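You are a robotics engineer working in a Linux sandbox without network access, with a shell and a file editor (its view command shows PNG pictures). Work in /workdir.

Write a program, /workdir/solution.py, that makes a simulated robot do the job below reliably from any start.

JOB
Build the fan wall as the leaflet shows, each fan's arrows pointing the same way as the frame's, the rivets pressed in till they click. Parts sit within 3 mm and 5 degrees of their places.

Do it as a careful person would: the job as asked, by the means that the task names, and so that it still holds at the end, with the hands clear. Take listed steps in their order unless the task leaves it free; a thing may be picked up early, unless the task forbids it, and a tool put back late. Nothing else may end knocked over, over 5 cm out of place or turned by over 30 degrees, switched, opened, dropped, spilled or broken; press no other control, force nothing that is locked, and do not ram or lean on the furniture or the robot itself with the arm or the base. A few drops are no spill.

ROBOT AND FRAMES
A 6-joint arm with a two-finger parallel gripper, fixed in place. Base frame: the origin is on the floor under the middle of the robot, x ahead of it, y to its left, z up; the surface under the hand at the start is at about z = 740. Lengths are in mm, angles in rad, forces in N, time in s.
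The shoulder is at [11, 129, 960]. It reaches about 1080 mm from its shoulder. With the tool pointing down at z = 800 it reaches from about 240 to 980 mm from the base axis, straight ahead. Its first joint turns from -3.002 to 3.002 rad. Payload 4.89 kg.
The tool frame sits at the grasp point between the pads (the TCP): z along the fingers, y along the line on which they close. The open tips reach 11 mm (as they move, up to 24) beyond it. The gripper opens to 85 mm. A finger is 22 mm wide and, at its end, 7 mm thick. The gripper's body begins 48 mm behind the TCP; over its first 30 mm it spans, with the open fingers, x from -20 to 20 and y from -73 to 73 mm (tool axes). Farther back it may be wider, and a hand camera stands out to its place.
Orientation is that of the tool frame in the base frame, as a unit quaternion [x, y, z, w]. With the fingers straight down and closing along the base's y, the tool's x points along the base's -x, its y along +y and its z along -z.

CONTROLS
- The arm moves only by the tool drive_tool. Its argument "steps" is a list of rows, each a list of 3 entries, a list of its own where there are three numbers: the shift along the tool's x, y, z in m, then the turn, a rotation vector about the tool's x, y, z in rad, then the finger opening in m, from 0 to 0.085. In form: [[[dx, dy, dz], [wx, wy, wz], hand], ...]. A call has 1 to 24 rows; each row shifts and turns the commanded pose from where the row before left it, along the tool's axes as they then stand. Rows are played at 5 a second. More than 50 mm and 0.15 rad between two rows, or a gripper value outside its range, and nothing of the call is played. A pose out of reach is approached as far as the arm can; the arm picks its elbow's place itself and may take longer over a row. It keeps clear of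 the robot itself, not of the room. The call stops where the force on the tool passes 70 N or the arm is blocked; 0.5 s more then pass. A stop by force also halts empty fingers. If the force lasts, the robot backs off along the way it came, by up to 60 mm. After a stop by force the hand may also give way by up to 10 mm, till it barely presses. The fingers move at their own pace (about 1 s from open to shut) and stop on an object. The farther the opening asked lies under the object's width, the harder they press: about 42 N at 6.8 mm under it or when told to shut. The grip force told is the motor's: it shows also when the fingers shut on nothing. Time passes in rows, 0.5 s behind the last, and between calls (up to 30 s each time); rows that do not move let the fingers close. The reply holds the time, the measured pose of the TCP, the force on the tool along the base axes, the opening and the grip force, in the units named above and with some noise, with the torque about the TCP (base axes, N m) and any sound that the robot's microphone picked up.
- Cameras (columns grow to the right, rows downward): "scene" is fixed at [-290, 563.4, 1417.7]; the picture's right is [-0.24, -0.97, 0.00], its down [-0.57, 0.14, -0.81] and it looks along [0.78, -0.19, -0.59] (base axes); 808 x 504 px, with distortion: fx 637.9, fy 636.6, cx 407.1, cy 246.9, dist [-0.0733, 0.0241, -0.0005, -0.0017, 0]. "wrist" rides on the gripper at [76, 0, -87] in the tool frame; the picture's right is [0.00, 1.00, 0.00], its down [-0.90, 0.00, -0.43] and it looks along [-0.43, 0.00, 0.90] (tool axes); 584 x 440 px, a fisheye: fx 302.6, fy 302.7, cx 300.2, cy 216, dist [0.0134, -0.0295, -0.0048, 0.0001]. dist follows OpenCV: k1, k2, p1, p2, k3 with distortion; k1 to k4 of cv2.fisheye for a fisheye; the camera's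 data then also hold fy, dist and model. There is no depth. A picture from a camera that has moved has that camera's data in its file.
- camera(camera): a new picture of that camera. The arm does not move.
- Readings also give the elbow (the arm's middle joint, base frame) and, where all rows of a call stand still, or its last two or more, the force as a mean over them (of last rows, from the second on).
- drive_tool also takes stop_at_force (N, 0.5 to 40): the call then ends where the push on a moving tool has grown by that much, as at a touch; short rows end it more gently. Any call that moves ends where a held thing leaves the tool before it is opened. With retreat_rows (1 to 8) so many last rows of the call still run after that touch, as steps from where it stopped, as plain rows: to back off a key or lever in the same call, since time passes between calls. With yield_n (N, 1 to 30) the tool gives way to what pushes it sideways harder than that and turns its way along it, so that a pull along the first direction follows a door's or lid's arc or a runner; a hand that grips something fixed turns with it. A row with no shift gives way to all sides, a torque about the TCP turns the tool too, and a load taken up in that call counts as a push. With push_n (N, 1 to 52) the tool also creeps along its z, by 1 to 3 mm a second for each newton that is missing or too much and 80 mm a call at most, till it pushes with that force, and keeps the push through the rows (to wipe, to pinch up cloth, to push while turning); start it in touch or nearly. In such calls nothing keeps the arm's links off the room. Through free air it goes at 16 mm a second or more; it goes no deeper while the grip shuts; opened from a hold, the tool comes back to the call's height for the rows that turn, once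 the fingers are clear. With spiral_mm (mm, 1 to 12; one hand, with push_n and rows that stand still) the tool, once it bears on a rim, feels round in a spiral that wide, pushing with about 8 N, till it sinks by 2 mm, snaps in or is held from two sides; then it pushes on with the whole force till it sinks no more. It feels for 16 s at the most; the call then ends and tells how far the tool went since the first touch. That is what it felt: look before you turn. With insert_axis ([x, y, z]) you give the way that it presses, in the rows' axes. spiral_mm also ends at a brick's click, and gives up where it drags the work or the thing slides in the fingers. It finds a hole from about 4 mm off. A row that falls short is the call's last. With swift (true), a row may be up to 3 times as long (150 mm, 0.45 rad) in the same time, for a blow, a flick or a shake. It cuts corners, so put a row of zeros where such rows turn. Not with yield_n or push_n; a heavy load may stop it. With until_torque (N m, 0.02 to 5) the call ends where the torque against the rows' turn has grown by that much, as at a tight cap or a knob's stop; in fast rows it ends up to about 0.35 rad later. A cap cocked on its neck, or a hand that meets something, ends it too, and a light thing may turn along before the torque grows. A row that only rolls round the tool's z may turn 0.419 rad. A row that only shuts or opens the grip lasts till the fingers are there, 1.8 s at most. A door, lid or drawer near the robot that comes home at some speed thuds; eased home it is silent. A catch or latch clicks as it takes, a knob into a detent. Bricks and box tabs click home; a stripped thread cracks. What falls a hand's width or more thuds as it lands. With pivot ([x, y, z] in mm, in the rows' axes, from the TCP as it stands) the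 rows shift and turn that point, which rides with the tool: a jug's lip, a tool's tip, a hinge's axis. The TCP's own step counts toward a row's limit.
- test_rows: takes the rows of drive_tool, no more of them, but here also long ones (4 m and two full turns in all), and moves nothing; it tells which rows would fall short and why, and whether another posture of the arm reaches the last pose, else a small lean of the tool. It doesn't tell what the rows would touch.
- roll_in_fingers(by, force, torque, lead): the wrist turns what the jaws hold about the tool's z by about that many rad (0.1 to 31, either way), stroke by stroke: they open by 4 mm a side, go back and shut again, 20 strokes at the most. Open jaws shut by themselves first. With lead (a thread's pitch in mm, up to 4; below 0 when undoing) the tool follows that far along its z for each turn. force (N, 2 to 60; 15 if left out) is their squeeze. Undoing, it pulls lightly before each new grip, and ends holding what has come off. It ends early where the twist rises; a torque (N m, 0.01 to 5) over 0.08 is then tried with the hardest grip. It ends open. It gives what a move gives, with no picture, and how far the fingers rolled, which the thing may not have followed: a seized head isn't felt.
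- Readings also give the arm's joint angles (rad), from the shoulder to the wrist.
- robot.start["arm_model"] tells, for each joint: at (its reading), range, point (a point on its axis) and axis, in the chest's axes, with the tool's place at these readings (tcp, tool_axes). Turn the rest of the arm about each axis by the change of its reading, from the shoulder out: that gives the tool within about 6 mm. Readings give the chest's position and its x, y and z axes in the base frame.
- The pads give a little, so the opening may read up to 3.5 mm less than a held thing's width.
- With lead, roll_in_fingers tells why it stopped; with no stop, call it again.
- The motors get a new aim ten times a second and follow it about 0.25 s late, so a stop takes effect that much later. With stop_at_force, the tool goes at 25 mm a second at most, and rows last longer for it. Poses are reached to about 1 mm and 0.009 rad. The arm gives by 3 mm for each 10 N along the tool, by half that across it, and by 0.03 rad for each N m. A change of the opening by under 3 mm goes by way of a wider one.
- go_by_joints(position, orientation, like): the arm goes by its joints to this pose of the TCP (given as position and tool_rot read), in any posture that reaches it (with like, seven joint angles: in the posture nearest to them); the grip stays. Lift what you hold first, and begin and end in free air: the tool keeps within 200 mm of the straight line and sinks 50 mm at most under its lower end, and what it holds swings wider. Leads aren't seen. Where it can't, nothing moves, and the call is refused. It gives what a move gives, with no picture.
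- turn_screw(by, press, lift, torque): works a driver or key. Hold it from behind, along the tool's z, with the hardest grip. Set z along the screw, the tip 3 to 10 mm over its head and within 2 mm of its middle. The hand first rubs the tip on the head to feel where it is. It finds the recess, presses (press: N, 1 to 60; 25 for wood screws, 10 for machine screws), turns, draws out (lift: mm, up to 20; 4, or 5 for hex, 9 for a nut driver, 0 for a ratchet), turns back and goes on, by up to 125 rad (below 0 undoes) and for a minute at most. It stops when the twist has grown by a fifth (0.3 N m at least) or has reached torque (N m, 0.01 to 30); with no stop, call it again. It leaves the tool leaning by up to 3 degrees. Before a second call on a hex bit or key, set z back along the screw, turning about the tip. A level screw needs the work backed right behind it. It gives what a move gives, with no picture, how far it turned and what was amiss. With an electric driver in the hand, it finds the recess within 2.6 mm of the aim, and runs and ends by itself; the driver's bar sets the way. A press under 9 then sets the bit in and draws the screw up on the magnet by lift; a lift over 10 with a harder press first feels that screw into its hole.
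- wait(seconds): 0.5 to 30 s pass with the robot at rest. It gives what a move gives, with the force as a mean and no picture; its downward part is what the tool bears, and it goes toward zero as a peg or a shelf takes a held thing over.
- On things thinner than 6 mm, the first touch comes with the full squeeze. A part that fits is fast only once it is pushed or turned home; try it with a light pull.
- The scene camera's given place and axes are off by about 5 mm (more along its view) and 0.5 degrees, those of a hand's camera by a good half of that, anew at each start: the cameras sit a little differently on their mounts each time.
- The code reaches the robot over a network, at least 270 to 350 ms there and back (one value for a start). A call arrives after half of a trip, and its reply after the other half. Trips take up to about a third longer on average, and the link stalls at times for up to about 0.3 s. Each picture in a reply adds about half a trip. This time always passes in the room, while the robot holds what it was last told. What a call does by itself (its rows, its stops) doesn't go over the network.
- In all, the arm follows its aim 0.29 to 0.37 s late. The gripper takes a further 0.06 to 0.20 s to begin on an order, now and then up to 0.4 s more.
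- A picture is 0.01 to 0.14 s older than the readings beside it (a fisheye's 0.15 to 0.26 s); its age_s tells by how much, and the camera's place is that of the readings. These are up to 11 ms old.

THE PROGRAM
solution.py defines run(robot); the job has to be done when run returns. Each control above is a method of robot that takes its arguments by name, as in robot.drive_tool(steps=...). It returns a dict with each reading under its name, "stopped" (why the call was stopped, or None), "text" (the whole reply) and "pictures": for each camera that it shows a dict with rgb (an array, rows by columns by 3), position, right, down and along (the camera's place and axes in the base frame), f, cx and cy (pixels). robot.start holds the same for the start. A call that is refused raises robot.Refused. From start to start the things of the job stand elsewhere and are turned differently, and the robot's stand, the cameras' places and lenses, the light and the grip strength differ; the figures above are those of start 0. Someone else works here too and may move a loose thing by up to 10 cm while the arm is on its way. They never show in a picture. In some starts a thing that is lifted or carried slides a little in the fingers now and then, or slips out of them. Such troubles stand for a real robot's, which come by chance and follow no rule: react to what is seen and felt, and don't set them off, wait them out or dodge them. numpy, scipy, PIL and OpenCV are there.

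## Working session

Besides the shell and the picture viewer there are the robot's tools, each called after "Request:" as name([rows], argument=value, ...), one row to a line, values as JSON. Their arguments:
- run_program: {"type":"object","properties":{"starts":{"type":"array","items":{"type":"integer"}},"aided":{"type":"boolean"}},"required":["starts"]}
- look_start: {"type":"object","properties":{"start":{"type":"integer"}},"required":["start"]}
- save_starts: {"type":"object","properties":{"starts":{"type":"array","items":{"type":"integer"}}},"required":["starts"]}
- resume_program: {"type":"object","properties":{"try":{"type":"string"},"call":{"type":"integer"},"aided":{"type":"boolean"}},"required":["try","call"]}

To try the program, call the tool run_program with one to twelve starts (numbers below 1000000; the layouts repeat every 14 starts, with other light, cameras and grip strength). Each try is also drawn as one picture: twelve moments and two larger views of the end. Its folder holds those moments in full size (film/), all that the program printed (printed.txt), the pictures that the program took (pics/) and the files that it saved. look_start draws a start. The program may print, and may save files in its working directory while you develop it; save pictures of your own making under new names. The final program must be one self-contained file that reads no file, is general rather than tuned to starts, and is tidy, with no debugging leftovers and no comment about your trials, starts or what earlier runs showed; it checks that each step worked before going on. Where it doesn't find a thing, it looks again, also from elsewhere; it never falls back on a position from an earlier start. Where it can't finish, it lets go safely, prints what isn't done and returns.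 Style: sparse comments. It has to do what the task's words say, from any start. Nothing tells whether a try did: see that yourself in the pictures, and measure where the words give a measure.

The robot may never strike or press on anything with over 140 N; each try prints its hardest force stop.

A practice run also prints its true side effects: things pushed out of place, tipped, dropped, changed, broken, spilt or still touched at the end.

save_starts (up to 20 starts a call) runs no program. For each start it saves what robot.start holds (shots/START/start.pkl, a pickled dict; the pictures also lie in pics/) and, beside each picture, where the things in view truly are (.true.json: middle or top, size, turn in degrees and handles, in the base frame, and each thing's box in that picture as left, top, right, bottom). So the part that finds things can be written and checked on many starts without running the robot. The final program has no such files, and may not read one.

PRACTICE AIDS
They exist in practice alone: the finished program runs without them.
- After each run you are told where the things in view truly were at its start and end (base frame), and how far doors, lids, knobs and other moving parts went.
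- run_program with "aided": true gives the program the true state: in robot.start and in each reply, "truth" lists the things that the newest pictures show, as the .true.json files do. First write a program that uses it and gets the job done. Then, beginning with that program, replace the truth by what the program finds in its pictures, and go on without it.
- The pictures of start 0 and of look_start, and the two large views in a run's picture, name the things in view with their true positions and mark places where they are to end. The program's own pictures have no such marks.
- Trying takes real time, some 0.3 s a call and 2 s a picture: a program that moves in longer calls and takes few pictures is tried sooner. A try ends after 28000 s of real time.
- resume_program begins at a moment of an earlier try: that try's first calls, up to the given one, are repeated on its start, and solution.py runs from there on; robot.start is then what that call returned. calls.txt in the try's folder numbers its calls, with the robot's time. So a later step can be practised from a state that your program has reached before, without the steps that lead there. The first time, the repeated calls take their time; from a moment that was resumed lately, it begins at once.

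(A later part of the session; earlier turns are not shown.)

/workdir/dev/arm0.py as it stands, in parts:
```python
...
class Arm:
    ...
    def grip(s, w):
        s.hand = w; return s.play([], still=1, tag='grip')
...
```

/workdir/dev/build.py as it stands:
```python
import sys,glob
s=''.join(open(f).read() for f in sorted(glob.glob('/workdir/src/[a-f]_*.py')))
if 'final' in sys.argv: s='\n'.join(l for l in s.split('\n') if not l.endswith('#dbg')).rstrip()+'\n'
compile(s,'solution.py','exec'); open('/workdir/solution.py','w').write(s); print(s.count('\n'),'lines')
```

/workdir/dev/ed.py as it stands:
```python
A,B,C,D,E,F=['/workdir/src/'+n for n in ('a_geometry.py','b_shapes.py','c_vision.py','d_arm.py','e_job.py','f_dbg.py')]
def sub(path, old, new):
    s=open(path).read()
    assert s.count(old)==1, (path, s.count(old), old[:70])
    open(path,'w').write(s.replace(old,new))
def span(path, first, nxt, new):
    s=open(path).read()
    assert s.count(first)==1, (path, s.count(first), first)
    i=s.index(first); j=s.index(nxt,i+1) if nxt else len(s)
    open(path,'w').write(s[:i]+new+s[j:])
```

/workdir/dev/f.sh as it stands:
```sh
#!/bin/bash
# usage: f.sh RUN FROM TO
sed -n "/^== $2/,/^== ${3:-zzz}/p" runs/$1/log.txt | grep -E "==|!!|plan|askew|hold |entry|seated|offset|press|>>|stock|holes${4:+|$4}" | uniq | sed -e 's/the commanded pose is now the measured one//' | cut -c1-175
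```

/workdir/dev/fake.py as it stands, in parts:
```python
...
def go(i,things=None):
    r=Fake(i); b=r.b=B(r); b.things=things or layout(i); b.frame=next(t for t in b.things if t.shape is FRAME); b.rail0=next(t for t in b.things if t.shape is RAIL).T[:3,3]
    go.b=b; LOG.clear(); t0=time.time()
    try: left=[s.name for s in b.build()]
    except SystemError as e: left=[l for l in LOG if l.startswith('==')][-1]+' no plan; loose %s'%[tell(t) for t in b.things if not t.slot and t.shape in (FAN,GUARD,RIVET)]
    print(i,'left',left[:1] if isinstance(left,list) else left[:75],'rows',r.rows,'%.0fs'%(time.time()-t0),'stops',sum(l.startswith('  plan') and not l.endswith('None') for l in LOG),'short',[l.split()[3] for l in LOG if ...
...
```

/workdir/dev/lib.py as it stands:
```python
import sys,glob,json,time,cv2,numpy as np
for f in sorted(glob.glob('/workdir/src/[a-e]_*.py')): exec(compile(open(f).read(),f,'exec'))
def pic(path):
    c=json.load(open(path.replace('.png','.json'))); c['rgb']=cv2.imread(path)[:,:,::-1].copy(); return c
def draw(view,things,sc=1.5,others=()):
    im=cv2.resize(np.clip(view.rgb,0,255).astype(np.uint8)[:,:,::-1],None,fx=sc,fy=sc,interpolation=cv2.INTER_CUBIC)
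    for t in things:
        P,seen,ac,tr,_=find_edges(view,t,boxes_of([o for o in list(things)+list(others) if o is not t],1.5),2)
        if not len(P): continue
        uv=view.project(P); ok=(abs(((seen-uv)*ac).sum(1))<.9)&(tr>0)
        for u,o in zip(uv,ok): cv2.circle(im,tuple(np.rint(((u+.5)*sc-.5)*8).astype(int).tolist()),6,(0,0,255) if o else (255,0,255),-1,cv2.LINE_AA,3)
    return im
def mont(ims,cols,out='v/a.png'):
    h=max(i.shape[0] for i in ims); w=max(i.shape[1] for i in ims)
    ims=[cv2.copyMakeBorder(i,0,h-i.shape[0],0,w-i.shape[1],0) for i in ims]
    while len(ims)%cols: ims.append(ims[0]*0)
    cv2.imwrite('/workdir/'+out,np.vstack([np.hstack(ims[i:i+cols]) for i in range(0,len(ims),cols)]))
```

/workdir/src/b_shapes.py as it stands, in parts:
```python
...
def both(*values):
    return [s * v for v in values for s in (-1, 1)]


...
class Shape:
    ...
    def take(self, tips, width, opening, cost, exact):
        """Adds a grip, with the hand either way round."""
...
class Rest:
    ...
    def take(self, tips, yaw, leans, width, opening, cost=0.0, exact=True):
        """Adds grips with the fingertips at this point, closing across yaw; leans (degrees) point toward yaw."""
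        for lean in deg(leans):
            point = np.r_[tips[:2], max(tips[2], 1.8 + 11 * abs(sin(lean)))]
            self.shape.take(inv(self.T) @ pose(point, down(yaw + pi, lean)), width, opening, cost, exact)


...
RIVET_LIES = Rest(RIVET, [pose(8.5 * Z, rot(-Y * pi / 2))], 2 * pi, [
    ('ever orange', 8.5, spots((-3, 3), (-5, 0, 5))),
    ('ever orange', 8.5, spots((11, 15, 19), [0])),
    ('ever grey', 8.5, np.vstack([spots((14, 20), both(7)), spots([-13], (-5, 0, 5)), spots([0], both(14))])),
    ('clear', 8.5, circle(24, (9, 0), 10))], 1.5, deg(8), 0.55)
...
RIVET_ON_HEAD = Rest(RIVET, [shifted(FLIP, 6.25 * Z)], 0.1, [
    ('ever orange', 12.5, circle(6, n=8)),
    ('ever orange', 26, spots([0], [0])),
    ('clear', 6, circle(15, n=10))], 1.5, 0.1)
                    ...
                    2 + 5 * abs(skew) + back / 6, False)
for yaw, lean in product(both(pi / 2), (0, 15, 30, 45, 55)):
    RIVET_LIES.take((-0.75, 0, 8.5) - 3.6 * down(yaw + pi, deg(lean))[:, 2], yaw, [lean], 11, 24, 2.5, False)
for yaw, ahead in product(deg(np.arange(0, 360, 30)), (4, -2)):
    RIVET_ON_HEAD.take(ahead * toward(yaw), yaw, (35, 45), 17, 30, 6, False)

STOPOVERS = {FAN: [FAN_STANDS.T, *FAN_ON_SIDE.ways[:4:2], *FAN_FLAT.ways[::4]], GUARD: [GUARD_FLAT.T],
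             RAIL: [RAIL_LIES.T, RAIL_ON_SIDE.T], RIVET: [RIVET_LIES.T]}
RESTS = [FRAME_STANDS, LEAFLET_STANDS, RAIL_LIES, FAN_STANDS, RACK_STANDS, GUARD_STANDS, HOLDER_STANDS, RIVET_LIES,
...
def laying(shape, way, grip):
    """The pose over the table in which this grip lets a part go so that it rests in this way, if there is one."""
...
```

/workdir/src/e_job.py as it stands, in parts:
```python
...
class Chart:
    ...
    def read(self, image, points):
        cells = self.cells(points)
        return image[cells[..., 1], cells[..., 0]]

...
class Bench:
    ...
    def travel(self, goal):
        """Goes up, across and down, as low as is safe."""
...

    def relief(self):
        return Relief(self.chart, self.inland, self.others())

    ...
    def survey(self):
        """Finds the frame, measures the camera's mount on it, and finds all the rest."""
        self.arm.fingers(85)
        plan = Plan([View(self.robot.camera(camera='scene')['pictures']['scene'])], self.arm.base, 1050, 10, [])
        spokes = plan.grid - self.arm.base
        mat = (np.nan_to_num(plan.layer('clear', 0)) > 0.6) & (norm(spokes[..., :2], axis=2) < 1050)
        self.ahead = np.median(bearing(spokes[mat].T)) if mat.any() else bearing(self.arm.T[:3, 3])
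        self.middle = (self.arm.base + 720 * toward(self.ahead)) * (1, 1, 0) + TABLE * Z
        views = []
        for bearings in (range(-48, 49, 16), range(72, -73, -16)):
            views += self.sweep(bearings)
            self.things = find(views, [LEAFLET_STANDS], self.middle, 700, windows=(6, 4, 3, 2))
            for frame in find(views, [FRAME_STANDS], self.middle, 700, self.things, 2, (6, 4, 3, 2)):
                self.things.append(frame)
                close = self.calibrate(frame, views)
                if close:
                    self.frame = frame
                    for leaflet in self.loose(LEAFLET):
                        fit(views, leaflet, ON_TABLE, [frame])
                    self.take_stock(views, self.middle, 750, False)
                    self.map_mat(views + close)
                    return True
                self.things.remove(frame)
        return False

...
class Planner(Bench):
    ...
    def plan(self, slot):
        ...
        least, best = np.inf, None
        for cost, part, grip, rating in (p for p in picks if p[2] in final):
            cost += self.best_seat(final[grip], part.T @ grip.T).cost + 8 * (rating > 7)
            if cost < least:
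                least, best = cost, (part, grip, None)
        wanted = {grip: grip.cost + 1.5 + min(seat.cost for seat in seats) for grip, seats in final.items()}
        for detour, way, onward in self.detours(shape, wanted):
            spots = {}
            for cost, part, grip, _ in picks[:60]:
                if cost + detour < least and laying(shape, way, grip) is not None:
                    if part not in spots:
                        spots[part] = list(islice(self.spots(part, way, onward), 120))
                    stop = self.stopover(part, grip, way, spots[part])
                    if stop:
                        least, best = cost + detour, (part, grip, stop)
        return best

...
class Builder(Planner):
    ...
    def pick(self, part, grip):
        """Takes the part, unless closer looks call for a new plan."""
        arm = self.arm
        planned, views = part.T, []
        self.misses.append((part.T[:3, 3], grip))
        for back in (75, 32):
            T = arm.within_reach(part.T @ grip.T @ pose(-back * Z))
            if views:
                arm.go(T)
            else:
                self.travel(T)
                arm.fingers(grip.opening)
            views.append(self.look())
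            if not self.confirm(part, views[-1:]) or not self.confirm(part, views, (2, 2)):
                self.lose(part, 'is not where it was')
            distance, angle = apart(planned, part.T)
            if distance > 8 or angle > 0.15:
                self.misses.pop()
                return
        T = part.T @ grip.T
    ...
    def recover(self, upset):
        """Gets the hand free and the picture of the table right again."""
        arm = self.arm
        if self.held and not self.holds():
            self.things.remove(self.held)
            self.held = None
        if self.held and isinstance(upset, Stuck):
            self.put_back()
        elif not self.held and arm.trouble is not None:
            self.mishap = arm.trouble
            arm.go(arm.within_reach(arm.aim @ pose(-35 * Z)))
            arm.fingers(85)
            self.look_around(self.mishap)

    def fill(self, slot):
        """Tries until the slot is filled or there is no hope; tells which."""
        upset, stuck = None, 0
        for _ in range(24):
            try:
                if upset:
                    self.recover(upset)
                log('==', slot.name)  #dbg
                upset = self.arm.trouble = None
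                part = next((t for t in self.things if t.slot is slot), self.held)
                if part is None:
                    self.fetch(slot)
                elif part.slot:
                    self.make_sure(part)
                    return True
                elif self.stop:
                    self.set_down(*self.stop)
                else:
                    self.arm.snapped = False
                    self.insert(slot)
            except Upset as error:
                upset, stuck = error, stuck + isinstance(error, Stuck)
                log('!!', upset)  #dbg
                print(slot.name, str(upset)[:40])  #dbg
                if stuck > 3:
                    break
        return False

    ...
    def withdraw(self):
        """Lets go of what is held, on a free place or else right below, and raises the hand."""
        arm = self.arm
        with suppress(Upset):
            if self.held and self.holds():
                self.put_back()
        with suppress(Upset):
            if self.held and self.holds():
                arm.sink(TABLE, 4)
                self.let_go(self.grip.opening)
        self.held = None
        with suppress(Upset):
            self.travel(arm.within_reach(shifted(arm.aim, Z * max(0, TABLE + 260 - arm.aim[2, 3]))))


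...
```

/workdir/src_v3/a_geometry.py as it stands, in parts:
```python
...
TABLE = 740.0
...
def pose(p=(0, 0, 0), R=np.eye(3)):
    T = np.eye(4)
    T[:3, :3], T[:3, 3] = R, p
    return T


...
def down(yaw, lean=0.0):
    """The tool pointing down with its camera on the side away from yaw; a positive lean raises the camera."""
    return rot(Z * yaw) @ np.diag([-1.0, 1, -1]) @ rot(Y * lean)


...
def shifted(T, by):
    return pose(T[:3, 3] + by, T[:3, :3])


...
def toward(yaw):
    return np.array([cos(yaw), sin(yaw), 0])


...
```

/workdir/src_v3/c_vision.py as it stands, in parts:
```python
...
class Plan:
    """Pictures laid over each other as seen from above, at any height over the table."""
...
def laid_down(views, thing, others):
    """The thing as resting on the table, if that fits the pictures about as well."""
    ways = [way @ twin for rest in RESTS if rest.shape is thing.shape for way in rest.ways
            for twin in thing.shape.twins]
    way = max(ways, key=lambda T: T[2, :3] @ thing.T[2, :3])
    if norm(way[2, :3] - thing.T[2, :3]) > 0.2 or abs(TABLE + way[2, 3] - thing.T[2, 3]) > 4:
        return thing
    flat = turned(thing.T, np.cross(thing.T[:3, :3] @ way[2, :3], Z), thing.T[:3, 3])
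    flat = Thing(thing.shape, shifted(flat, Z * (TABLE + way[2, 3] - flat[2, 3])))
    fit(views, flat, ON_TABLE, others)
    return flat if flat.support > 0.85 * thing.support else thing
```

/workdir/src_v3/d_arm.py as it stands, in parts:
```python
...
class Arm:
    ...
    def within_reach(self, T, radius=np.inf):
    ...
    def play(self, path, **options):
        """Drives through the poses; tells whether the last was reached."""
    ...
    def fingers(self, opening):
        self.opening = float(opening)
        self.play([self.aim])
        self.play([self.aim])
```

View /workdir/v/a.png

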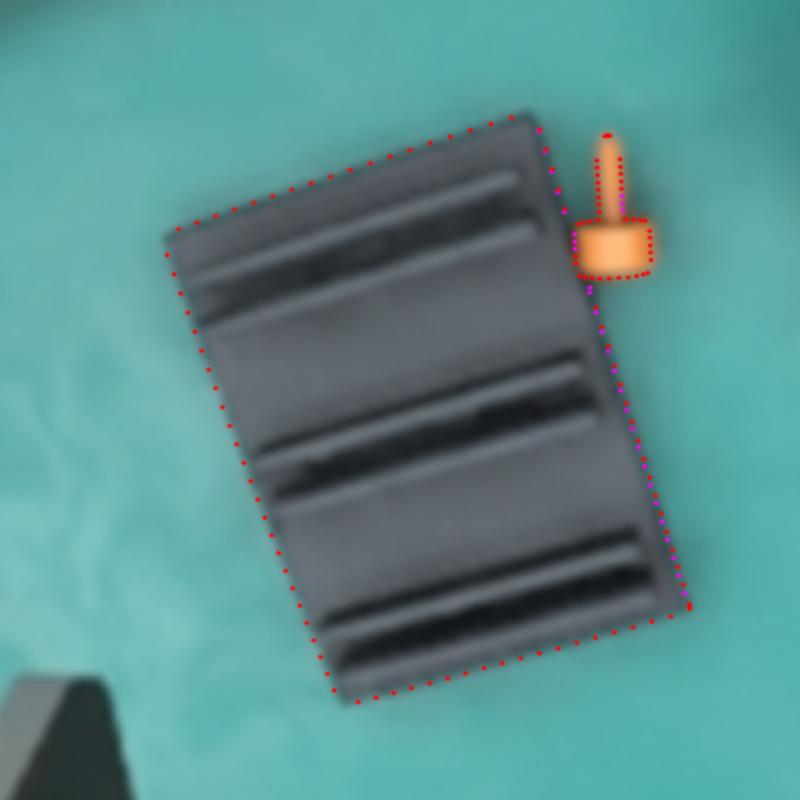

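```bash
cd /workdir; cat > /tmp/e8.py <<'EOF'
exec(open('/workdir/dev/ed.py').read())
span(B,"for yaw, lean in product(both(pi / 2)","for yaw, ahead in",'''for side, skew, lean in product(both(pi / 2), deg([0, -18, 18]), (0, 15, 30, 45, 55)):
    RIVET_LIES.take((-0.75, 0, 8.5) - 3.6 * down(side + skew + pi, deg(lean))[:, 2], side + skew, [lean],
                    11 + 8 * abs(skew), 24, 2.5 + 12 * abs(skew), False)
''')
EOF
python /tmp/e8.py; dev/f.sh 017_start7 "guard 3" "the top" look | cut -c1-150; dev/f.sh 017_start11 "rivet 4" zzz "look .* w 1|grasp" | cut -c1-150;  dev/f.sh 017_start12 "the top" zzz "grasp" | grep -v -E "holes|offset|press|snap|^==" | cut -c1-150
```

```text
== guard 3
  plan guard(0) q0.78 [702.2, 386.6, 794.5] truth[2.1, -0.8, -0.5] tilt 0 w 5 cost 0.0 z [0.0, 0.0, -1.0] None
  look 33 t 416.7 w 24.0
  look 34 t 419.8 w 24.0
== guard 3
  look 35 t 441.6 w 4.6
  hold guard(1) q0.72 [451.0, 436.1, 895.4] truth[-0.7, 1.7, 5.6] tilt 0 shift [-3.1, -0.6, 8.7] 2
  entry (0, 0) left 76.2 short 0 doubt 8.7
  entry (-1.4, 0) left 76.2 short 0 doubt 8.7
  entry (1.4, 0) left -4.7 short 0 doubt 8.7
== guard 3
  look 36 t 489.4 w 17.7
  offset 0.0 guard(0) q0.84 [509.6, 498.3, 792.1] truth[0.7, -0.5, -0.2] tilt 0 21.808736176488118 off [0.0, 0.0, 0.2]
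== the top rail
== rivet 4
  holes top rail(0) q0.95 [609.2, 705.4, 842.9] truth[0.5, 0.3, 0.2] tilt 0 off [0.2, -0.2, 0.0]
  plan rivet(90) q0.79 [932.9, 596.8, 748.5] truth[-2.2, -1.1, -0.4] tilt 90 w 31 cost 2.0 z [0.4, 0.6, -0.7] [865.0, 301.6, 748.5]
== rivet 4
  holes top rail(0) q0.98 [609.2, 705.3, 842.9] truth[0.4, 0.4, 0.2] tilt 0 off [0.0, 0.1, 0.0]
  plan rivet(90) q0.79 [930.3, 595.9, 748.5] truth[0.4, -0.2, -0.4] tilt 90 w 31 cost 2.0 z [0.5, 0.5, -0.7] [863.6, 302.2, 748.5]
  grasp 11.3 31.0
!! the rivet is not in the fingers
  stock rivet(90) q0.94 [939.8, 594.3, 748.5] truth[-0.1, 0.4, -0.5] tilt 90
== rivet 4
  holes top rail(0) q0.98 [609.3, 705.5, 842.8] truth[0.4, 0.2, 0.2] tilt 0 off [-0.0, -0.0, 0.0]
  plan rivet(90) q0.94 [939.8, 594.3, 748.5] truth[-0.1, 0.5, -0.5] tilt 90 w 30 cost 3.5 z [0.6, 0.4, -0.7] [872.5, 269.9, 748.5]
  grasp 12.3 30.062177826491073
== rivet 4
  holes top rail(0) q0.93 [609.1, 705.3, 842.8] truth[0.6, 0.4, 0.2] tilt 0 off [-0.1, -0.0, 0.0]
  plan rivet(90) q0.94 [879.7, 264.2, 748.5] truth[5.0, -5.5, -0.5] tilt 90 w 17 cost 0.0 z [0.5, -0.4, -0.8] None
!! the rivet is not where it was
  askew rivet(askew 85) q0.88 [885.6, 257.9, 747.6] truth[-1.0, 0.8, 0.4] tilt 90
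  stock rivet(askew 85) q0.88 [885.6, 257.9, 747.6] truth[-1.0, 0.8, 0.4] tilt 90
== rivet 4
  holes top rail(0) q0.95 [609.2, 705.3, 842.8] truth[0.4, 0.4, 0.2] tilt 0 off [-0.1, -0.0, 0.0]
  plan rivet(askew 85) q0.88 [885.6, 257.9, 747.6] truth[-1.0, 0.8, 0.4] tilt 90 w 17 cost 1.0 z [0.3, -0.4, -0.9] None
  confirm rivet(askew 85) q0.88 [885.0, 257.8, 747.7] truth[-0.4, 0.9, 0.3] tilt 90 moved 0.5 
  confirm rivet(askew 85) q0.88 [885.1, 257.8, 747.7] truth[-0.4, 0.9, 0.3] tilt 90 moved 0.0 
  confirm rivet(askew 85) q0.82 [885.3, 258.0, 747.7] truth[-0.6, 0.7, 0.3] tilt 90 moved 0.3 
  confirm rivet(askew 85) q0.85 [885.2, 257.9, 747.7] truth[-0.5, 0.8, 0.3] tilt 90 moved 0.2 
  grasp 16.5 17
== rivet 4
  look 88 t 1249.9 w 16.5
  hold rivet(askew 0) q0.71 [726.6, 615.9, 874.4] truth[-1.9, -2.2, -0.4] tilt 4 shift [-0.8, -0.0, 1.6] 0
  offset 0.0 top rail(0) q0.70 [608.7, 704.8, 843.5] truth[1.0, 0.9, -0.4] tilt 0 35.068404333224166 off [-0.6, -0.5, 0.6]
  entry (0, 0) left 11.0 short 0 doubt 0.1
  entry (-1.4, 0) left 10.8 short 0 doubt 0.1
  entry (1.4, 0) left 10.7 short 0 doubt 0.1
  look 89 t 1288.2 w 16.5
  hold rivet(askew 0) q0.71 [725.5, 616.0, 874.1] truth[-2.8, -3.3, -0.1] tilt 4 shift [-0.3, 0.0, 0.7] 0
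  offset 0.0 top rail(0) q0.73 [608.6, 705.0, 843.2] truth[0.1, 0.7, -0.2] tilt 0 40.06909625187265 off [-0.7, -0.3, 0.4]
  entry (0, 0) left 10.7 short 0 doubt 0.2
  entry (-1.4, 0) left 11.0 short 0 doubt 0.2
  entry (1.4, 0) left 10.6 short 0 doubt 0.2
  entry (-2.8, 0) left 10.9 short 0 doubt 0.2
  entry (2.8, 0) left -0.2 short 0 doubt 0.2
== rivet 4
   >> ['heard: snap']
  press 8 left 0.1 True
  plan top rail(0) q0.83 [469.4, 361.1, 758.0] truth[-0.5, 0.7, -0.0] tilt 0 w 14 cost 0.0 z [0.0, -0.0, -1.0] None
  grasp 13.9 14
   >> ['stopped in row 9: the held thing left the tool; ']
!! stopped in row 9: the held thing left the tool; 
  stock top rail(90) q0.71 [488.9, 460.1, 755.0] truth[0.0, -0.3, 0.1] tilt 90
  askew rivet(askew 89) q0.88 [433.2, 595.7, 752.7] truth[0.7, 0.1, 0.4] tilt 90
  stock rivet(askew 89) q0.88 [433.2, 595.7, 752.7] truth[0.7, 0.1, 0.4] tilt 90
  stock rivet(90) q0.71 [577.3, 405.8, 748.5] truth[0.6, -1.0, 0.5] tilt 90
  plan top rail(90) q0.71 [488.9, 460.1, 755.0] truth[0.0, -0.3, 0.1] tilt 90 w 54 cost 3.0 z [0.6, 0.4, -0.7] [473.2, 351.0, 740.0]
  grasp 55.9 54
  hold top rail(0) q0.87 [473.3, 351.6, 802.8] truth[-0.4, 0.2, -0.8] tilt 0 shift [-0.4, 0.3, -0.3] 2
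  plan top rail(0) q0.71 [473.2, 351.0, 758.0] truth[-0.3, 0.8, 44.0] tilt 0 w 14 cost 0.0 z [0.0, 0.0, -1.0] None
  grasp 13.2 14
  hold top rail(0) q0.79 [517.0, 593.7, 876.6] truth[-0.2, 0.1, -0.7] tilt 0 shift [-0.2, -0.3, -0.1] 0
  entry (0, 0) left 0.1 short 0 doubt 0.0
  plan rivet(askew 89) q0.88 [433.2, 595.7, 752.7] truth[0.7, 0.2, 0.3] tilt 90 w 31 cost 2.0 z [0.1, 0.8, -0.6] [364.1, 537.4, 748.5]
  confirm rivet(askew 89) q0.92 [433.3, 595.9, 752.6] truth[0.6, -0.1, 0.4] tilt 90 moved 0.3 
  confirm rivet(askew 89) q0.92 [433.3, 595.9, 752.6] truth[0.6, -0.1, 0.4] tilt 90 moved 0.0 
  confirm rivet(askew 89) q0.94 [433.2, 595.6, 752.6] truth[0.7, 0.3, 0.4] tilt 90 moved 0.4 
  confirm rivet(askew 89) q0.92 [433.2, 595.6, 752.7] truth[0.6, 0.2, 0.3] tilt 90 moved 0.1 
  grasp 12.1 31.0
!! the rivet is not in the fingers
  askew rivet(askew 90) q0.88 [440.9, 596.3, 752.3] truth[0.0, 0.5, -0.2] tilt 90
  stock rivet(askew 90) q0.88 [440.9, 596.3, 752.3] truth[0.0, 0.5, -0.2] tilt 90
  plan rivet(askew 90) q0.88 [440.9, 596.3, 752.3] truth[0.0, 0.5, -0.2] tilt 90 w 17 cost 2.0 z [0.7, 0.0, -0.7] [401.6, 506.2, 748.5]
  confirm rivet(askew 90) q0.92 [441.3, 596.5, 752.3] truth[-0.4, 0.3, -0.2] tilt 90 moved 0.5 
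  confirm rivet(askew 90) q0.92 [441.3, 596.5, 752.2] truth[-0.5, 0.3, -0.2] tilt 90 moved 0.0 
  confirm rivet(askew 90) q0.90 [441.1, 596.8, 752.2] truth[-0.3, -0.0, -0.2] tilt 90 moved 0.4 
  confirm rivet(askew 90) q0.92 [441.2, 596.7, 752.2] truth[-0.3, 0.1, -0.2] tilt 90 moved 0.2 
  grasp 16.6 17.0
  plan rivet(90) q0.81 [759.1, 220.7, 748.5] truth[0.8, 1.1, -0.5] tilt 90 w 17 cost 0.0 z [-0.2, -0.5, -0.8] None
  grasp 16.9 17
  hold rivet(0) q0.85 [405.7, 690.9, 875.8] truth[0.2, -0.1, 0.2] tilt 1 shift [-0.4, -0.2, -0.7] 0
  entry (0, 0) left -0.0 short 0 doubt 0.0
  plan rivet(90) q0.71 [577.3, 405.8, 748.5] truth[0.6, -1.0, 0.5] tilt 90 w 17 cost 0.0 z [-0.4, 0.4, -0.8] None
  grasp 16.4 17
  hold rivet(0) q0.73 [478.6, 624.3, 875.0] truth[1.2, 1.5, -0.0] tilt 0 shift [0.8, -0.2, -1.3] 0
  entry (0, 0) left -0.1 short 0 doubt 0.0
  plan rivet(90) q0.88 [410.8, 506.8, 748.5] truth[-1.0, -0.0, -0.5] tilt 90 w 17 cost 0.0 z [0.6, 0.0, -0.8] None
  grasp 16.3 17
   >> ['stopped in row 1: the held thing left the tool; ']
!! stopped in row 1: the held thing left the tool; 
  askew rivet(askew 177) q0.82 [455.9, 573.9, 759.9] truth[-0.1, -0.1, -0.9] tilt 180
  stock rivet(askew 177) q0.82 [455.9, 573.9, 759.9] truth[-0.1, -0.1, -0.9] tilt 180
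  plan rivet(askew 177) q0.82 [455.9, 573.9, 759.9] truth[-0.0, -0.1, -0.9] tilt 180 w 17 cost 2.0 z [0.5, 0.3, -0.8] [365.4, 513.7, 748.5]
  confirm rivet(askew 177) q0.82 [455.7, 573.9, 759.9] truth[0.2, -0.1, -0.9] tilt 180 moved 0.2 
  confirm rivet(askew 177) q0.85 [455.7, 573.9, 759.8] truth[0.3, -0.1, -0.9] tilt 180 moved 0.0 
  confirm rivet(askew 177) q0.90 [456.0, 574.1, 759.8] truth[-0.1, -0.2, -0.9] tilt 180 moved 0.4 
  confirm rivet(askew 177) q0.86 [455.9, 574.0, 759.8] truth[-0.0, -0.2, -0.8] tilt 180 moved 0.1 
  grasp 16.3 17.0
  plan rivet(90) q0.82 [374.2, 510.8, 748.5] truth[-0.3, -1.9, 0.5] tilt 90 w 17 cost 0.0 z [0.5, -0.2, -0.8] None
  grasp 16.6 17
  hold rivet(0) q0.84 [554.0, 561.2, 874.8] truth[-0.1, 0.6, 0.1] tilt 0 shift [0.0, -0.3, -0.8] 0
  entry (0, 0) left 0.0 short 0 doubt 0.0
  plan rivet(90) q0.84 [967.4, 397.2, 748.5] truth[0.5, -0.3, -0.6] tilt 90 w 31 cost 2.0 z [0.6, -0.1, -0.8] [759.5, 436.2, 748.5]
  grasp 30.7 31.0
  plan rivet(90) q0.84 [759.5, 426.9, 748.5] truth[-2.6, -1.1, 0.5] tilt 90 w 17 cost 1.0 z [-0.0, -0.5, -0.9] None
  grasp 16.4 17
!! the rivet has slipped out
   >> ['stopped in row 1: the held thing left the tool; ']
!! stopped in row 1: the held thing left the tool; 
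  stock rivet(180) q0.94 [756.7, 449.9, 755.5] truth[0.2, -0.2, -0.5] tilt 180
  plan rivet(180) q0.94 [756.7, 449.9, 755.5] truth[0.3, -0.2, -0.5] tilt 180 w 17 cost 6.0 z [-0.2, 0.7, -0.7] [696.7, 389.9, 751.8]
  grasp 17.0 17
  plan rivet(90) q0.94 [687.7, 387.5, 748.5] truth[-1.8, -1.7, 0.5] tilt 90 w 17 cost 1.0 z [-0.5, -0.1, -0.9] None
  grasp 16.4 17
  hold rivet(0) q0.79 [628.4, 497.7, 874.9] truth[-0.5, 0.1, 0.1] tilt 1 shift [-0.4, -0.1, 0.8] 0
  entry (0, 0) left 0.1 short 0 doubt 0.0
```

```bash
cd /workdir; cat > /tmp/e9.py <<'EOF'
exec(open('/workdir/dev/ed.py').read())
sub(B,"""    RIVET_ON_HEAD.take(ahead * toward(yaw), yaw, (35, 45), 17, 30, 6, False)
""","""    RIVET_ON_HEAD.take(ahead * toward(yaw), yaw, (35, 45) if ahead > 0 else (0, 22, 45), 17, 30, 4, False)
""")
sub(B,"for yaw, ahead in product(deg(np.arange(0, 360, 30)), (4, -2)):","for yaw, ahead in product(deg(np.arange(0, 360, 30)), (4, -4)):")
sub(B,"RIVET: [RIVET_LIES.T]}","RIVET: [RIVET_LIES.T, RIVET_ON_HEAD.T]}")
sub(E,'''            for cost, part, grip, _ in picks[:60]:
                if cost + detour < least and laying(shape, way, grip) is not None:
''','''            for cost, part, grip, _ in islice((p for p in picks if laying(shape, way, p[2]) is not None), 40):
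                if cost + detour < least:
''')
sub(C,"return flat if flat.support > 0.85 * thing.support else thing","return flat if flat.share > 0.72 or flat.support > 0.85 * thing.support else thing")
sub(E,"for _ in range(24):\n            try:","for _ in range(40):\n            try:")
sub(E,'''            arm.go(arm.within_reach(arm.aim @ pose(-35 * Z)))
            arm.fingers(85)
''','''            arm.go(arm.within_reach(arm.aim @ pose(-30 * Z)))
            self.rise()
            arm.fingers(85)
''')
sub(E,'''            self.travel(arm.within_reach(shifted(arm.aim, Z * max(0, TABLE + 260 - arm.aim[2, 3]))))
''','''            self.rise()
''')
sub(E,'''    def relief(self):''','''    def rise(self):
        arm = self.arm
        self.travel(arm.within_reach(shifted(arm.aim, Z * max(0, TABLE + 200 - arm.aim[2, 3]))))

    def relief(self):''')
sub(E,'''        for back in (75, 32):
            T = arm.within_reach(part.T @ grip.T @ pose(-back * Z))
            if views:
                arm.go(T)
            else:
                self.travel(T)
''','''        for height in (45, 0):
            T = arm.within_reach(shifted(part.T @ grip.T @ pose(-32 * Z), height * Z))
            if views:
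                arm.go(T)
            else:
                arm.fingers(min(arm.opening, grip.opening))
                self.travel(T)
''')
sub(D,'''        self.opening = float(opening)
        self.play([self.aim])
        self.play([self.aim])
''','''        if opening != self.opening:
            self.opening = float(opening)
            self.play([self.aim])
            self.play([self.aim])
''')
sub(E,"        self.arm.fingers(85)\n        plan = Plan([View","        plan = Plan([View")
EOF
python /tmp/e9.py; python dev/build.py; (time python dev/cover.py rivet 0,1,2,3,9,10 17 > /tmp/c1.txt & python dev/fake.py 0,1,3,7,8,11 tumble > /tmp/c2.txt; wait; tail -n 30 /tmp/c1.txt /tmp/c2.txt)
```

```text
1848 lines
==> /tmp/c1.txt <==
3 10 rest 7 near frame [132.  43.  12.] yaw -170 r 764
3 12 rest 7 near holder [-80.  29.   8.] yaw 34 r 663
rivet 2 of 102

==> /tmp/c2.txt <==
   fan 9 3   guard 10 0   top rail 12 0   rivet 13 00 left [] rows 2070 24s stops 6 short [] []

   fan 8 4   guard 10 0   top rail 11 0   rivet 13 01 left [] rows 2058 24s stops 6 short [] []

   fan 9 0   guard 10 2   top rail 11 0   rivet 13 03 left [] rows 1923 25s stops 5 short [] []

   fan 9 3   guard 10 0   top rail 11 0   rivet 13 07 left [] rows 2140 29s stops 8 short [] []

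   fan 9 1   guard 10 2   top rail 12 0   rivet 13 08 left [] rows 1863 19s stops 5 short [] []

   fan 8 1   guard 10 1   top rail 12 1   rivet 13 011 left [] rows 1993 19s stops 6 short [] []

real	2m4.632s
user	1m56.660s
sys	0m0.103s
```

Request:
run_program(starts=[28,29,30,31,32,33,34,37], aided=true)

```text
start 28: the program ran to its end; ended at 895 s after 504 calls; force stops 0; side effects: none; picture: runs/018_start28/film.png
truly, at the start (base frame, mm): fan frame middle [498.0, 481.0, 787.0], turned -42.0 degrees; bay fan middle [258.0, 613.0, 780.0], turned -109.0 degrees; finger guard middle [750.0, 186.0, 794.0], turned -21.0 degrees; bay fan middle [470.0, 725.0, 780.0], turned 57.0 degrees; finger guard middle [766.0, 228.0, 794.0], turned -21.0 degrees; bay fan middle [530.0, 622.0, 780.0], turned -30.0 degrees; finger guard middle [782.0, 270.0, 794.0], turned -21.0 degrees; top rail middle [388.0, 399.0, 758.0], turned -50.0 degrees; push rivet middle [549.0, 248.0, 748.0], turned -109.0 degrees; push rivet middle [569.0, 174.0, 748.0], turned -168.0 degrees; push rivet middle [717.0, 411.0, 748.0], turned 71.0 degrees; push rivet middle [893.0, 369.0, 748.0], turned 105.0 degrees; rivet holder middle [661.0, 166.0, 753.0], turned -45.0 degrees; guard rack middle [766.0, 228.0, 749.0], turned -21.0 degrees
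truly, at the end (base frame, mm): fan frame middle [498.0, 481.0, 787.0], turned -42.0 degrees; bay fan middle [506.0, 490.0, 784.0], turned -42.0 degrees; finger guard middle [415.0, 536.0, 792.0], turned -42.0 degrees; bay fan middle [579.0, 425.0, 784.0], turned -42.0 degrees; finger guard middle [489.0, 471.0, 792.0], turned -42.0 degrees; bay fan middle [433.0, 555.0, 784.0], turned -42.0 degrees; finger guard middle [562.0, 405.0, 792.0], turned -42.0 degrees; top rail middle [506.0, 490.0, 843.0], turned -42.0 degrees; push rivet middle [396.0, 588.0, 831.0], turned 140.0 degrees; push rivet middle [543.0, 458.0, 831.0], turned 142.0 degrees; push rivet middle [470.0, 523.0, 831.0], turned 127.0 degrees; push rivet middle [616.0, 392.0, 831.0], turned 121.0 degrees; guard rack middle [766.0, 229.0, 749.0], turned -21.0 degrees; rivet holder middle [661.0, 166.0, 753.0], turned -45.0 degrees; leaflet middle [769.0, 641.0, 873.0], turned -41.0 degrees

start 29: the program ran to its end; ended at 1160 s after 557 calls; force stops 0; side effects: fw fan2 is still touched; fw fan2 was dropped, not set down; picture: runs/018_start29/film.png
truly, at the start (base frame, mm): fan frame middle [461.0, 620.0, 787.0], turned 134.0 degrees; bay fan middle [526.0, 755.0, 780.0], turned 28.0 degrees; finger guard middle [694.0, 499.0, 794.0], turned -58.0 degrees; bay fan middle [263.0, 872.0, 780.0], turned -1.0 degrees; finger guard middle [732.0, 523.0, 794.0], turned -58.0 degrees; bay fan middle [394.0, 961.0, 780.0], turned -166.0 degrees; finger guard middle [770.0, 547.0, 794.0], turned -58.0 degrees; top rail middle [415.0, 509.0, 758.0], turned -40.0 degrees; push rivet middle [922.0, 544.0, 748.0], turned 173.0 degrees; push rivet middle [582.0, 645.0,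 748.0], turned -64.0 degrees; push rivet middle [621.0, 452.0, 748.0], turned 39.0 degrees; push rivet middle [710.0, 389.0, 748.0], turned -27.0 degrees
truly, at the end (base frame, mm): fan frame middle [461.0, 620.0, 787.0], turned 134.0 degrees; bay fan middle [521.0, 541.0, 784.0], turned 134.0 degrees; finger guard middle [694.0, 499.0, 794.0], turned -58.0 degrees; bay fan middle [452.0, 610.0, 784.0], turned 134.0 degrees; finger guard middle [732.0, 523.0, 794.0], turned -58.0 degrees; bay fan middle [113.0, 848.0, 780.0], turned -84.0 degrees; finger guard middle [770.0, 547.0, 794.0], turned -58.0 degrees; top rail middle [415.0, 509.0, 758.0], turned -40.0 degrees; push rivet middle [922.0, 544.0, 748.0], turned 173.0 degrees; push rivet middle [582.0, 645.0, 748.0], turned -64.0 degrees; push rivet middle [621.0, 452.0, 748.0], turned 39.0 degrees; push rivet middle [710.0, 389.0, 748.0], turned -27.0 degrees
fan 3 the fan is not where it was
fan 3 the fan is not where it was
fan 3 the fan is not where it was
fan 3 the fan is not where it was
fan 3 the fan is not where it was
fan 3 the fan is not where it was
fan 3 no clear way
fan 3 no clear way
fan 3 no clear way
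fan 3 no clear way
Not done: fan 3, guard 1, guard 2, guard 3, the top rail, rivet 1, rivet 2, rivet 3, rivet 4

start 30: the program ran to its end; ended at 821 s after 459 calls; force stops 0; side effects: none; picture: runs/018_start30/film.png
truly, at the start (base frame, mm): fan frame middle [579.0, 482.0, 787.0], turned -43.0 degrees; bay fan middle [233.0, 778.0, 780.0], turned 106.0 degrees; finger guard middle [701.0, 235.0, 794.0], turned -53.0 degrees; bay fan middle [358.0, 623.0, 780.0], turned -102.0 degrees; finger guard middle [737.0, 262.0, 794.0], turned -53.0 degrees; bay fan middle [407.0, 717.0, 780.0], turned 146.0 degrees; finger guard middle [773.0, 290.0, 794.0], turned -53.0 degrees; top rail middle [407.0, 390.0, 758.0], turned -41.0 degrees; push rivet middle [628.0, 110.0, 748.0], turned -100.0 degrees; push rivet middle [851.0, 317.0, 748.0], turned -81.0 degrees; push rivet middle [571.0, 316.0, 748.0], turned -109.0 degrees; push rivet middle [791.0, 151.0, 748.0], turned 92.0 degrees; rivet holder middle [661.0, 166.0, 753.0], turned -45.0 degrees
truly, at the end (base frame, mm): fan frame middle [579.0, 482.0, 787.0], turned -43.0 degrees; bay fan middle [587.0, 491.0, 784.0], turned -43.0 degrees; finger guard middle [569.0, 471.0, 792.0], turned -43.0 degrees; bay fan middle [516.0, 558.0, 784.0], turned -43.0 degrees; finger guard middle [640.0, 404.0, 792.0], turned -43.0 degrees; bay fan middle [659.0, 423.0, 784.0], turned -43.0 degrees; finger guard middle [497.0, 538.0, 792.0], turned -43.0 degrees; top rail middle [587.0, 491.0, 843.0], turned -43.0 degrees; push rivet middle [694.0, 390.0, 831.0], turned 133.0 degrees; push rivet middle [623.0, 457.0, 831.0], turned 152.0 degrees; push rivet middle [480.0, 591.0, 831.0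], turned 140.0 degrees; push rivet middle [551.0, 524.0, 831.0], turned 121.0 degrees; guard rack middle [737.0, 262.0, 749.0], turned -53.0 degrees; leaflet middle [712.0, 662.0, 873.0], turned -47.0 degrees; rivet holder middle [661.0, 166.0, 753.0], turned -45.0 degrees

start 31: the program ran to its end; ended at 1559 s after 779 calls; force stops 0; side effects: fw fan0 was dropped, not set down; picture: runs/018_start31/film.png
truly, at the start (base frame, mm): fan frame middle [554.0, 512.0, 787.0], turned -45.0 degrees; bay fan middle [493.0, 855.0, 780.0], turned -15.0 degrees; finger guard middle [761.0, 291.0, 794.0], turned -32.0 degrees; bay fan middle [269.0, 595.0, 780.0], turned 39.0 degrees; finger guard middle [785.0, 330.0, 794.0], turned -32.0 degrees; bay fan middle [369.0, 737.0, 780.0], turned 136.0 degrees; finger guard middle [809.0, 368.0, 794.0], turned -32.0 degrees; top rail middle [430.0, 417.0, 758.0], turned 138.0 degrees; push rivet middle [956.0, 425.0, 748.0], turned 157.0 degrees; push rivet middle [829.0, 467.0, 748.0], turned -116.0 degrees; push rivet middle [804.0, 175.0, 748.0], turned -51.0 degrees; push rivet middle [572.0, 273.0, 748.0], turned 178.0 degrees
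truly, at the end (base frame, mm): fan frame middle [554.0, 512.0, 787.0], turned -45.0 degrees; bay fan middle [266.0, 793.0, 780.0], turned 174.0 degrees; finger guard middle [761.0, 291.0, 794.0], turned -32.0 degrees; bay fan middle [493.0, 590.0, 784.0], turned -45.0 degrees; finger guard middle [785.0, 330.0, 794.0], turned -32.0 degrees; bay fan middle [563.0, 520.0, 784.0], turned -45.0 degrees; finger guard middle [809.0, 368.0, 794.0], turned -32.0 degrees; top rail middle [430.0, 417.0, 758.0], turned 138.0 degrees; push rivet middle [956.0, 425.0, 748.0], turned 157.0 degrees; push rivet middle [829.0, 467.0, 748.0], turned -116.0 degrees; push rivet middle [804.0, 175.0, 748.0], turned -51.0 degrees; push rivet middle [572.0, 273.0, 748.0], turned 178.0 degrees
fan 3 the fan is not where it was
fan 3 the fan is not where it was
fan 3 the fan is not where it was
fan 3 the fan is not where it was
fan 3 the fan is not where it was
fan 3 the fan is not where it was
fan 3 the fan is not where it was
fan 3 the fan is not where it was
fan 3 stopped in row 14: the held thing left t
fan 3 the fan is not where it was
fan 3 stopped in row 7: the held thing left th
Not done: fan 3, guard 1, guard 2, guard 3, the top rail, rivet 1, rivet 2, rivet 3, rivet 4

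start 32: the program ran to its end; ended at 1039 s after 548 calls; force stops 0; side effects: none; picture: runs/018_start32/film.png
truly, at the start (base frame, mm): fan frame middle [500.0, 522.0, 787.0], turned -27.0 degrees; bay fan middle [382.0, 750.0, 780.0], turned 132.0 degrees; finger guard middle [869.0, 278.0, 794.0], turned -21.0 degrees; bay fan middle [226.0, 622.0, 780.0], turned 156.0 degrees; finger guard middle [885.0, 320.0, 794.0], turned -21.0 degrees; bay fan middle [301.0, 706.0, 780.0], turned 68.0 degrees; finger guard middle [902.0, 362.0, 794.0], turned -21.0 degrees; top rail middle [410.0, 391.0, 758.0], turned -39.0 degrees; push rivet middle [922.0, 165.0, 748.0], turned 151.0 degrees; push rivet middle [767.0, 23.0, 748.0], turned 50.0 degrees; push rivet middle [652.0, 278.0, 748.0], turned 157.0 degrees; push rivet middle [621.0, 113.0, 748.0], turned 126.0 degrees; rivet holder middle [696.0, 131.0, 753.0], turned -45.0 degrees
truly, at the end (base frame, mm): fan frame middle [500.0, 522.0, 787.0], turned -27.0 degrees; bay fan middle [506.0, 533.0, 784.0], turned -28.0 degrees; finger guard middle [407.0, 555.0, 792.0], turned -28.0 degrees; bay fan middle [593.0, 488.0, 784.0], turned -28.0 degrees; finger guard middle [493.0, 509.0, 792.0], turned -28.0 degrees; bay fan middle [419.0, 579.0, 784.0], turned -27.0 degrees; finger guard middle [580.0, 465.0, 792.0], turned -27.0 degrees; top rail middle [506.0, 533.0, 843.0], turned -28.0 degrees; push rivet middle [636.0, 465.0, 831.0], turned -165.0 degrees; push rivet middle [463.0, 555.0, 831.0], turned 136.0 degrees; push rivet middle [376.0, 601.0, 831.0], turned 150.0 degrees; push rivet middle [549.0, 510.0, 831.0], turned 169.0 degrees; leaflet middle [745.0, 673.0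, 873.0], turned -40.0 degrees; guard rack middle [885.0, 320.0, 749.0], turned -21.0 degrees; rivet holder middle [696.0, 131.0, 753.0], turned -45.0 degrees
rivet 4 the rivet is not where it was
rivet 4 the rivet is not where it was

start 33: the program ran to its end; ended at 934 s after 508 calls; force stops 0; side effects: none; picture: runs/018_start33/film.png
truly, at the start (base frame, mm): fan frame middle [510.0, 683.0, 787.0], turned -36.0 degrees; bay fan middle [172.0, 882.0, 780.0], turned 179.0 degrees; finger guard middle [734.0, 328.0, 794.0], turned -36.0 degrees; bay fan middle [152.0, 740.0, 780.0], turned -180.0 degrees; finger guard middle [761.0, 364.0, 794.0], turned -36.0 degrees; bay fan middle [367.0, 915.0, 780.0], turned -60.0 degrees; finger guard middle [787.0, 401.0, 794.0], turned -36.0 degrees; top rail middle [378.0, 541.0, 758.0], turned -47.0 degrees; push rivet middle [505.0, 511.0, 748.0], turned 44.0 degrees; push rivet middle [602.0, 443.0, 748.0], turned -1.0 degrees; push rivet middle [689.0, 471.0, 748.0], turned 5.0 degrees; push rivet middle [552.0, 326.0, 748.0], turned 95.0 degrees
truly, at the end (base frame, mm): fan frame middle [510.0, 684.0, 787.0], turned -36.0 degrees; bay fan middle [518.0, 694.0, 784.0], turned -36.0 degrees; finger guard middle [422.0, 730.0, 792.0], turned -36.0 degrees; bay fan middle [438.0, 751.0, 784.0], turned -36.0 degrees; finger guard middle [501.0, 672.0, 792.0], turned -36.0 degrees; bay fan middle [596.0, 636.0, 784.0], turned -37.0 degrees; finger guard middle [580.0, 614.0, 792.0], turned -36.0 degrees; top rail middle [517.0, 694.0, 843.0], turned -36.0 degrees; push rivet middle [399.0, 781.0, 831.0], turned 140.0 degrees; push rivet middle [556.0, 664.0, 831.0], turned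 145.0 degrees; push rivet middle [478.0, 723.0, 831.0], turned 104.0 degrees; push rivet middle [635.0, 606.0, 831.0], turned 140.0 degrees; leaflet middle [743.0, 787.0, 873.0], turned -38.0 degrees; guard rack middle [761.0, 364.0, 749.0], turned -36.0 degrees; rivet holder middle [661.0, 308.0, 753.0], turned -45.0 degrees

start 34: the program ran to its end; ended at 855 s after 493 calls; force stops 0; side effects: none; picture: runs/018_start34/film.png
truly, at the start (base frame, mm): fan frame middle [546.0, 499.0, 787.0], turned 135.0 degrees; bay fan middle [255.0, 509.0, 780.0], turned 74.0 degrees; finger guard middle [701.0, 243.0, 794.0], turned -51.0 degrees; bay fan middle [296.0, 676.0, 780.0], turned 120.0 degrees; finger guard middle [736.0, 271.0, 794.0], turned -51.0 degrees; bay fan middle [349.0, 814.0, 780.0], turned -52.0 degrees; finger guard middle [771.0, 299.0, 794.0], turned -51.0 degrees; top rail middle [452.0, 364.0, 758.0], turned -52.0 degrees; push rivet middle [604.0, 122.0, 748.0], turned -176.0 degrees; push rivet middle [915.0, 287.0, 748.0], turned -125.0 degrees; push rivet middle [874.0, 263.0, 748.0], turned 10.0 degrees; push rivet middle [560.0, 187.0, 748.0], turned 46.0 degrees; rivet holder middle [661.0, 166.0, 753.0], turned -45.0 degrees; guard rack middle [736.0, 271.0, 749.0], turned -51.0 degrees
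truly, at the end (base frame, mm): fan frame middle [546.0, 499.0, 787.0], turned 135.0 degrees; bay fan middle [538.0, 491.0, 784.0], turned 135.0 degrees; finger guard middle [556.0, 509.0, 792.0], turned -45.0 degrees; bay fan middle [607.0, 421.0, 784.0], turned 135.0 degrees; finger guard middle [487.0, 579.0, 792.0], turned 135.0 degrees; bay fan middle [469.0, 560.0, 784.0], turned 135.0 degrees; finger guard middle [625.0, 441.0, 792.0], turned -45.0 degrees; top rail middle [538.0, 490.0, 843.0], turned -45.0 degrees; push rivet middle [503.0, 525.0, 831.0], turned 103.0 degrees; push rivet middle [572.0, 456.0, 831.0], turned 147.0 degrees; push rivet middle [642.0, 387.0, 831.0], turned 132.0 degrees; push rivet middle [434.0, 595.0, 831.0], turned 121.0 degrees; leaflet middle [707.0, 708.0, 873.0], turned -53.0 degrees
guard 3 stopped in row 13: the held thing left t

start 37: the program ran to its end; ended at 916 s after 514 calls; force stops 0; side effects: none; picture: runs/018_start37/film.png
truly, at the start (base frame, mm): fan frame middle [522.0, 479.0, 787.0], turned -45.0 degrees; bay fan middle [393.0, 677.0, 780.0], turned 25.0 degrees; finger guard middle [728.0, 264.0, 794.0], turned -47.0 degrees; bay fan middle [249.0, 675.0, 780.0], turned 168.0 degrees; finger guard middle [760.0, 295.0, 794.0], turned -47.0 degrees; bay fan middle [395.0, 841.0, 780.0], turned 160.0 degrees; finger guard middle [793.0, 325.0, 794.0], turned -47.0 degrees; top rail middle [412.0, 394.0, 758.0], turned 124.0 degrees; push rivet middle [690.0, 444.0, 748.0], turned 27.0 degrees; push rivet middle [665.0, 85.0, 748.0], turned -82.0 degrees; push rivet middle [889.0, 484.0, 748.0], turned 21.0 degrees; push rivet middle [639.0, 284.0, 748.0], turned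 55.0 degrees
truly, at the end (base frame, mm): fan frame middle [522.0, 479.0, 787.0], turned -45.0 degrees; bay fan middle [599.0, 419.0, 784.0], turned -45.0 degrees; finger guard middle [581.0, 400.0, 792.0], turned -45.0 degrees; bay fan middle [461.0, 558.0, 784.0], turned -45.0 degrees; finger guard middle [512.0, 469.0, 792.0], turned -45.0 degrees; bay fan middle [531.0, 488.0, 784.0], turned -45.0 degrees; finger guard middle [443.0, 539.0, 792.0], turned -45.0 degrees; top rail middle [530.0, 489.0, 843.0], turned 135.0 degrees; push rivet middle [565.0, 453.0, 831.0], turned 167.0 degrees; push rivet middle [496.0, 523.0, 831.0], turned 124.0 degrees; push rivet middle [634.0, 384.0, 831.0], turned 90.0 degrees; push rivet middle [426.0, 592.0, 831.0], turned 132.0 degrees; guard rack middle [760.0, 295.0, 749.0], turned -47.0 degrees; rivet holder middle [661.0, 166.0, 753.0], turned -45.0 degrees; leaflet middle [685.0, 727.0, 873.0], turned -57.0 degrees
```

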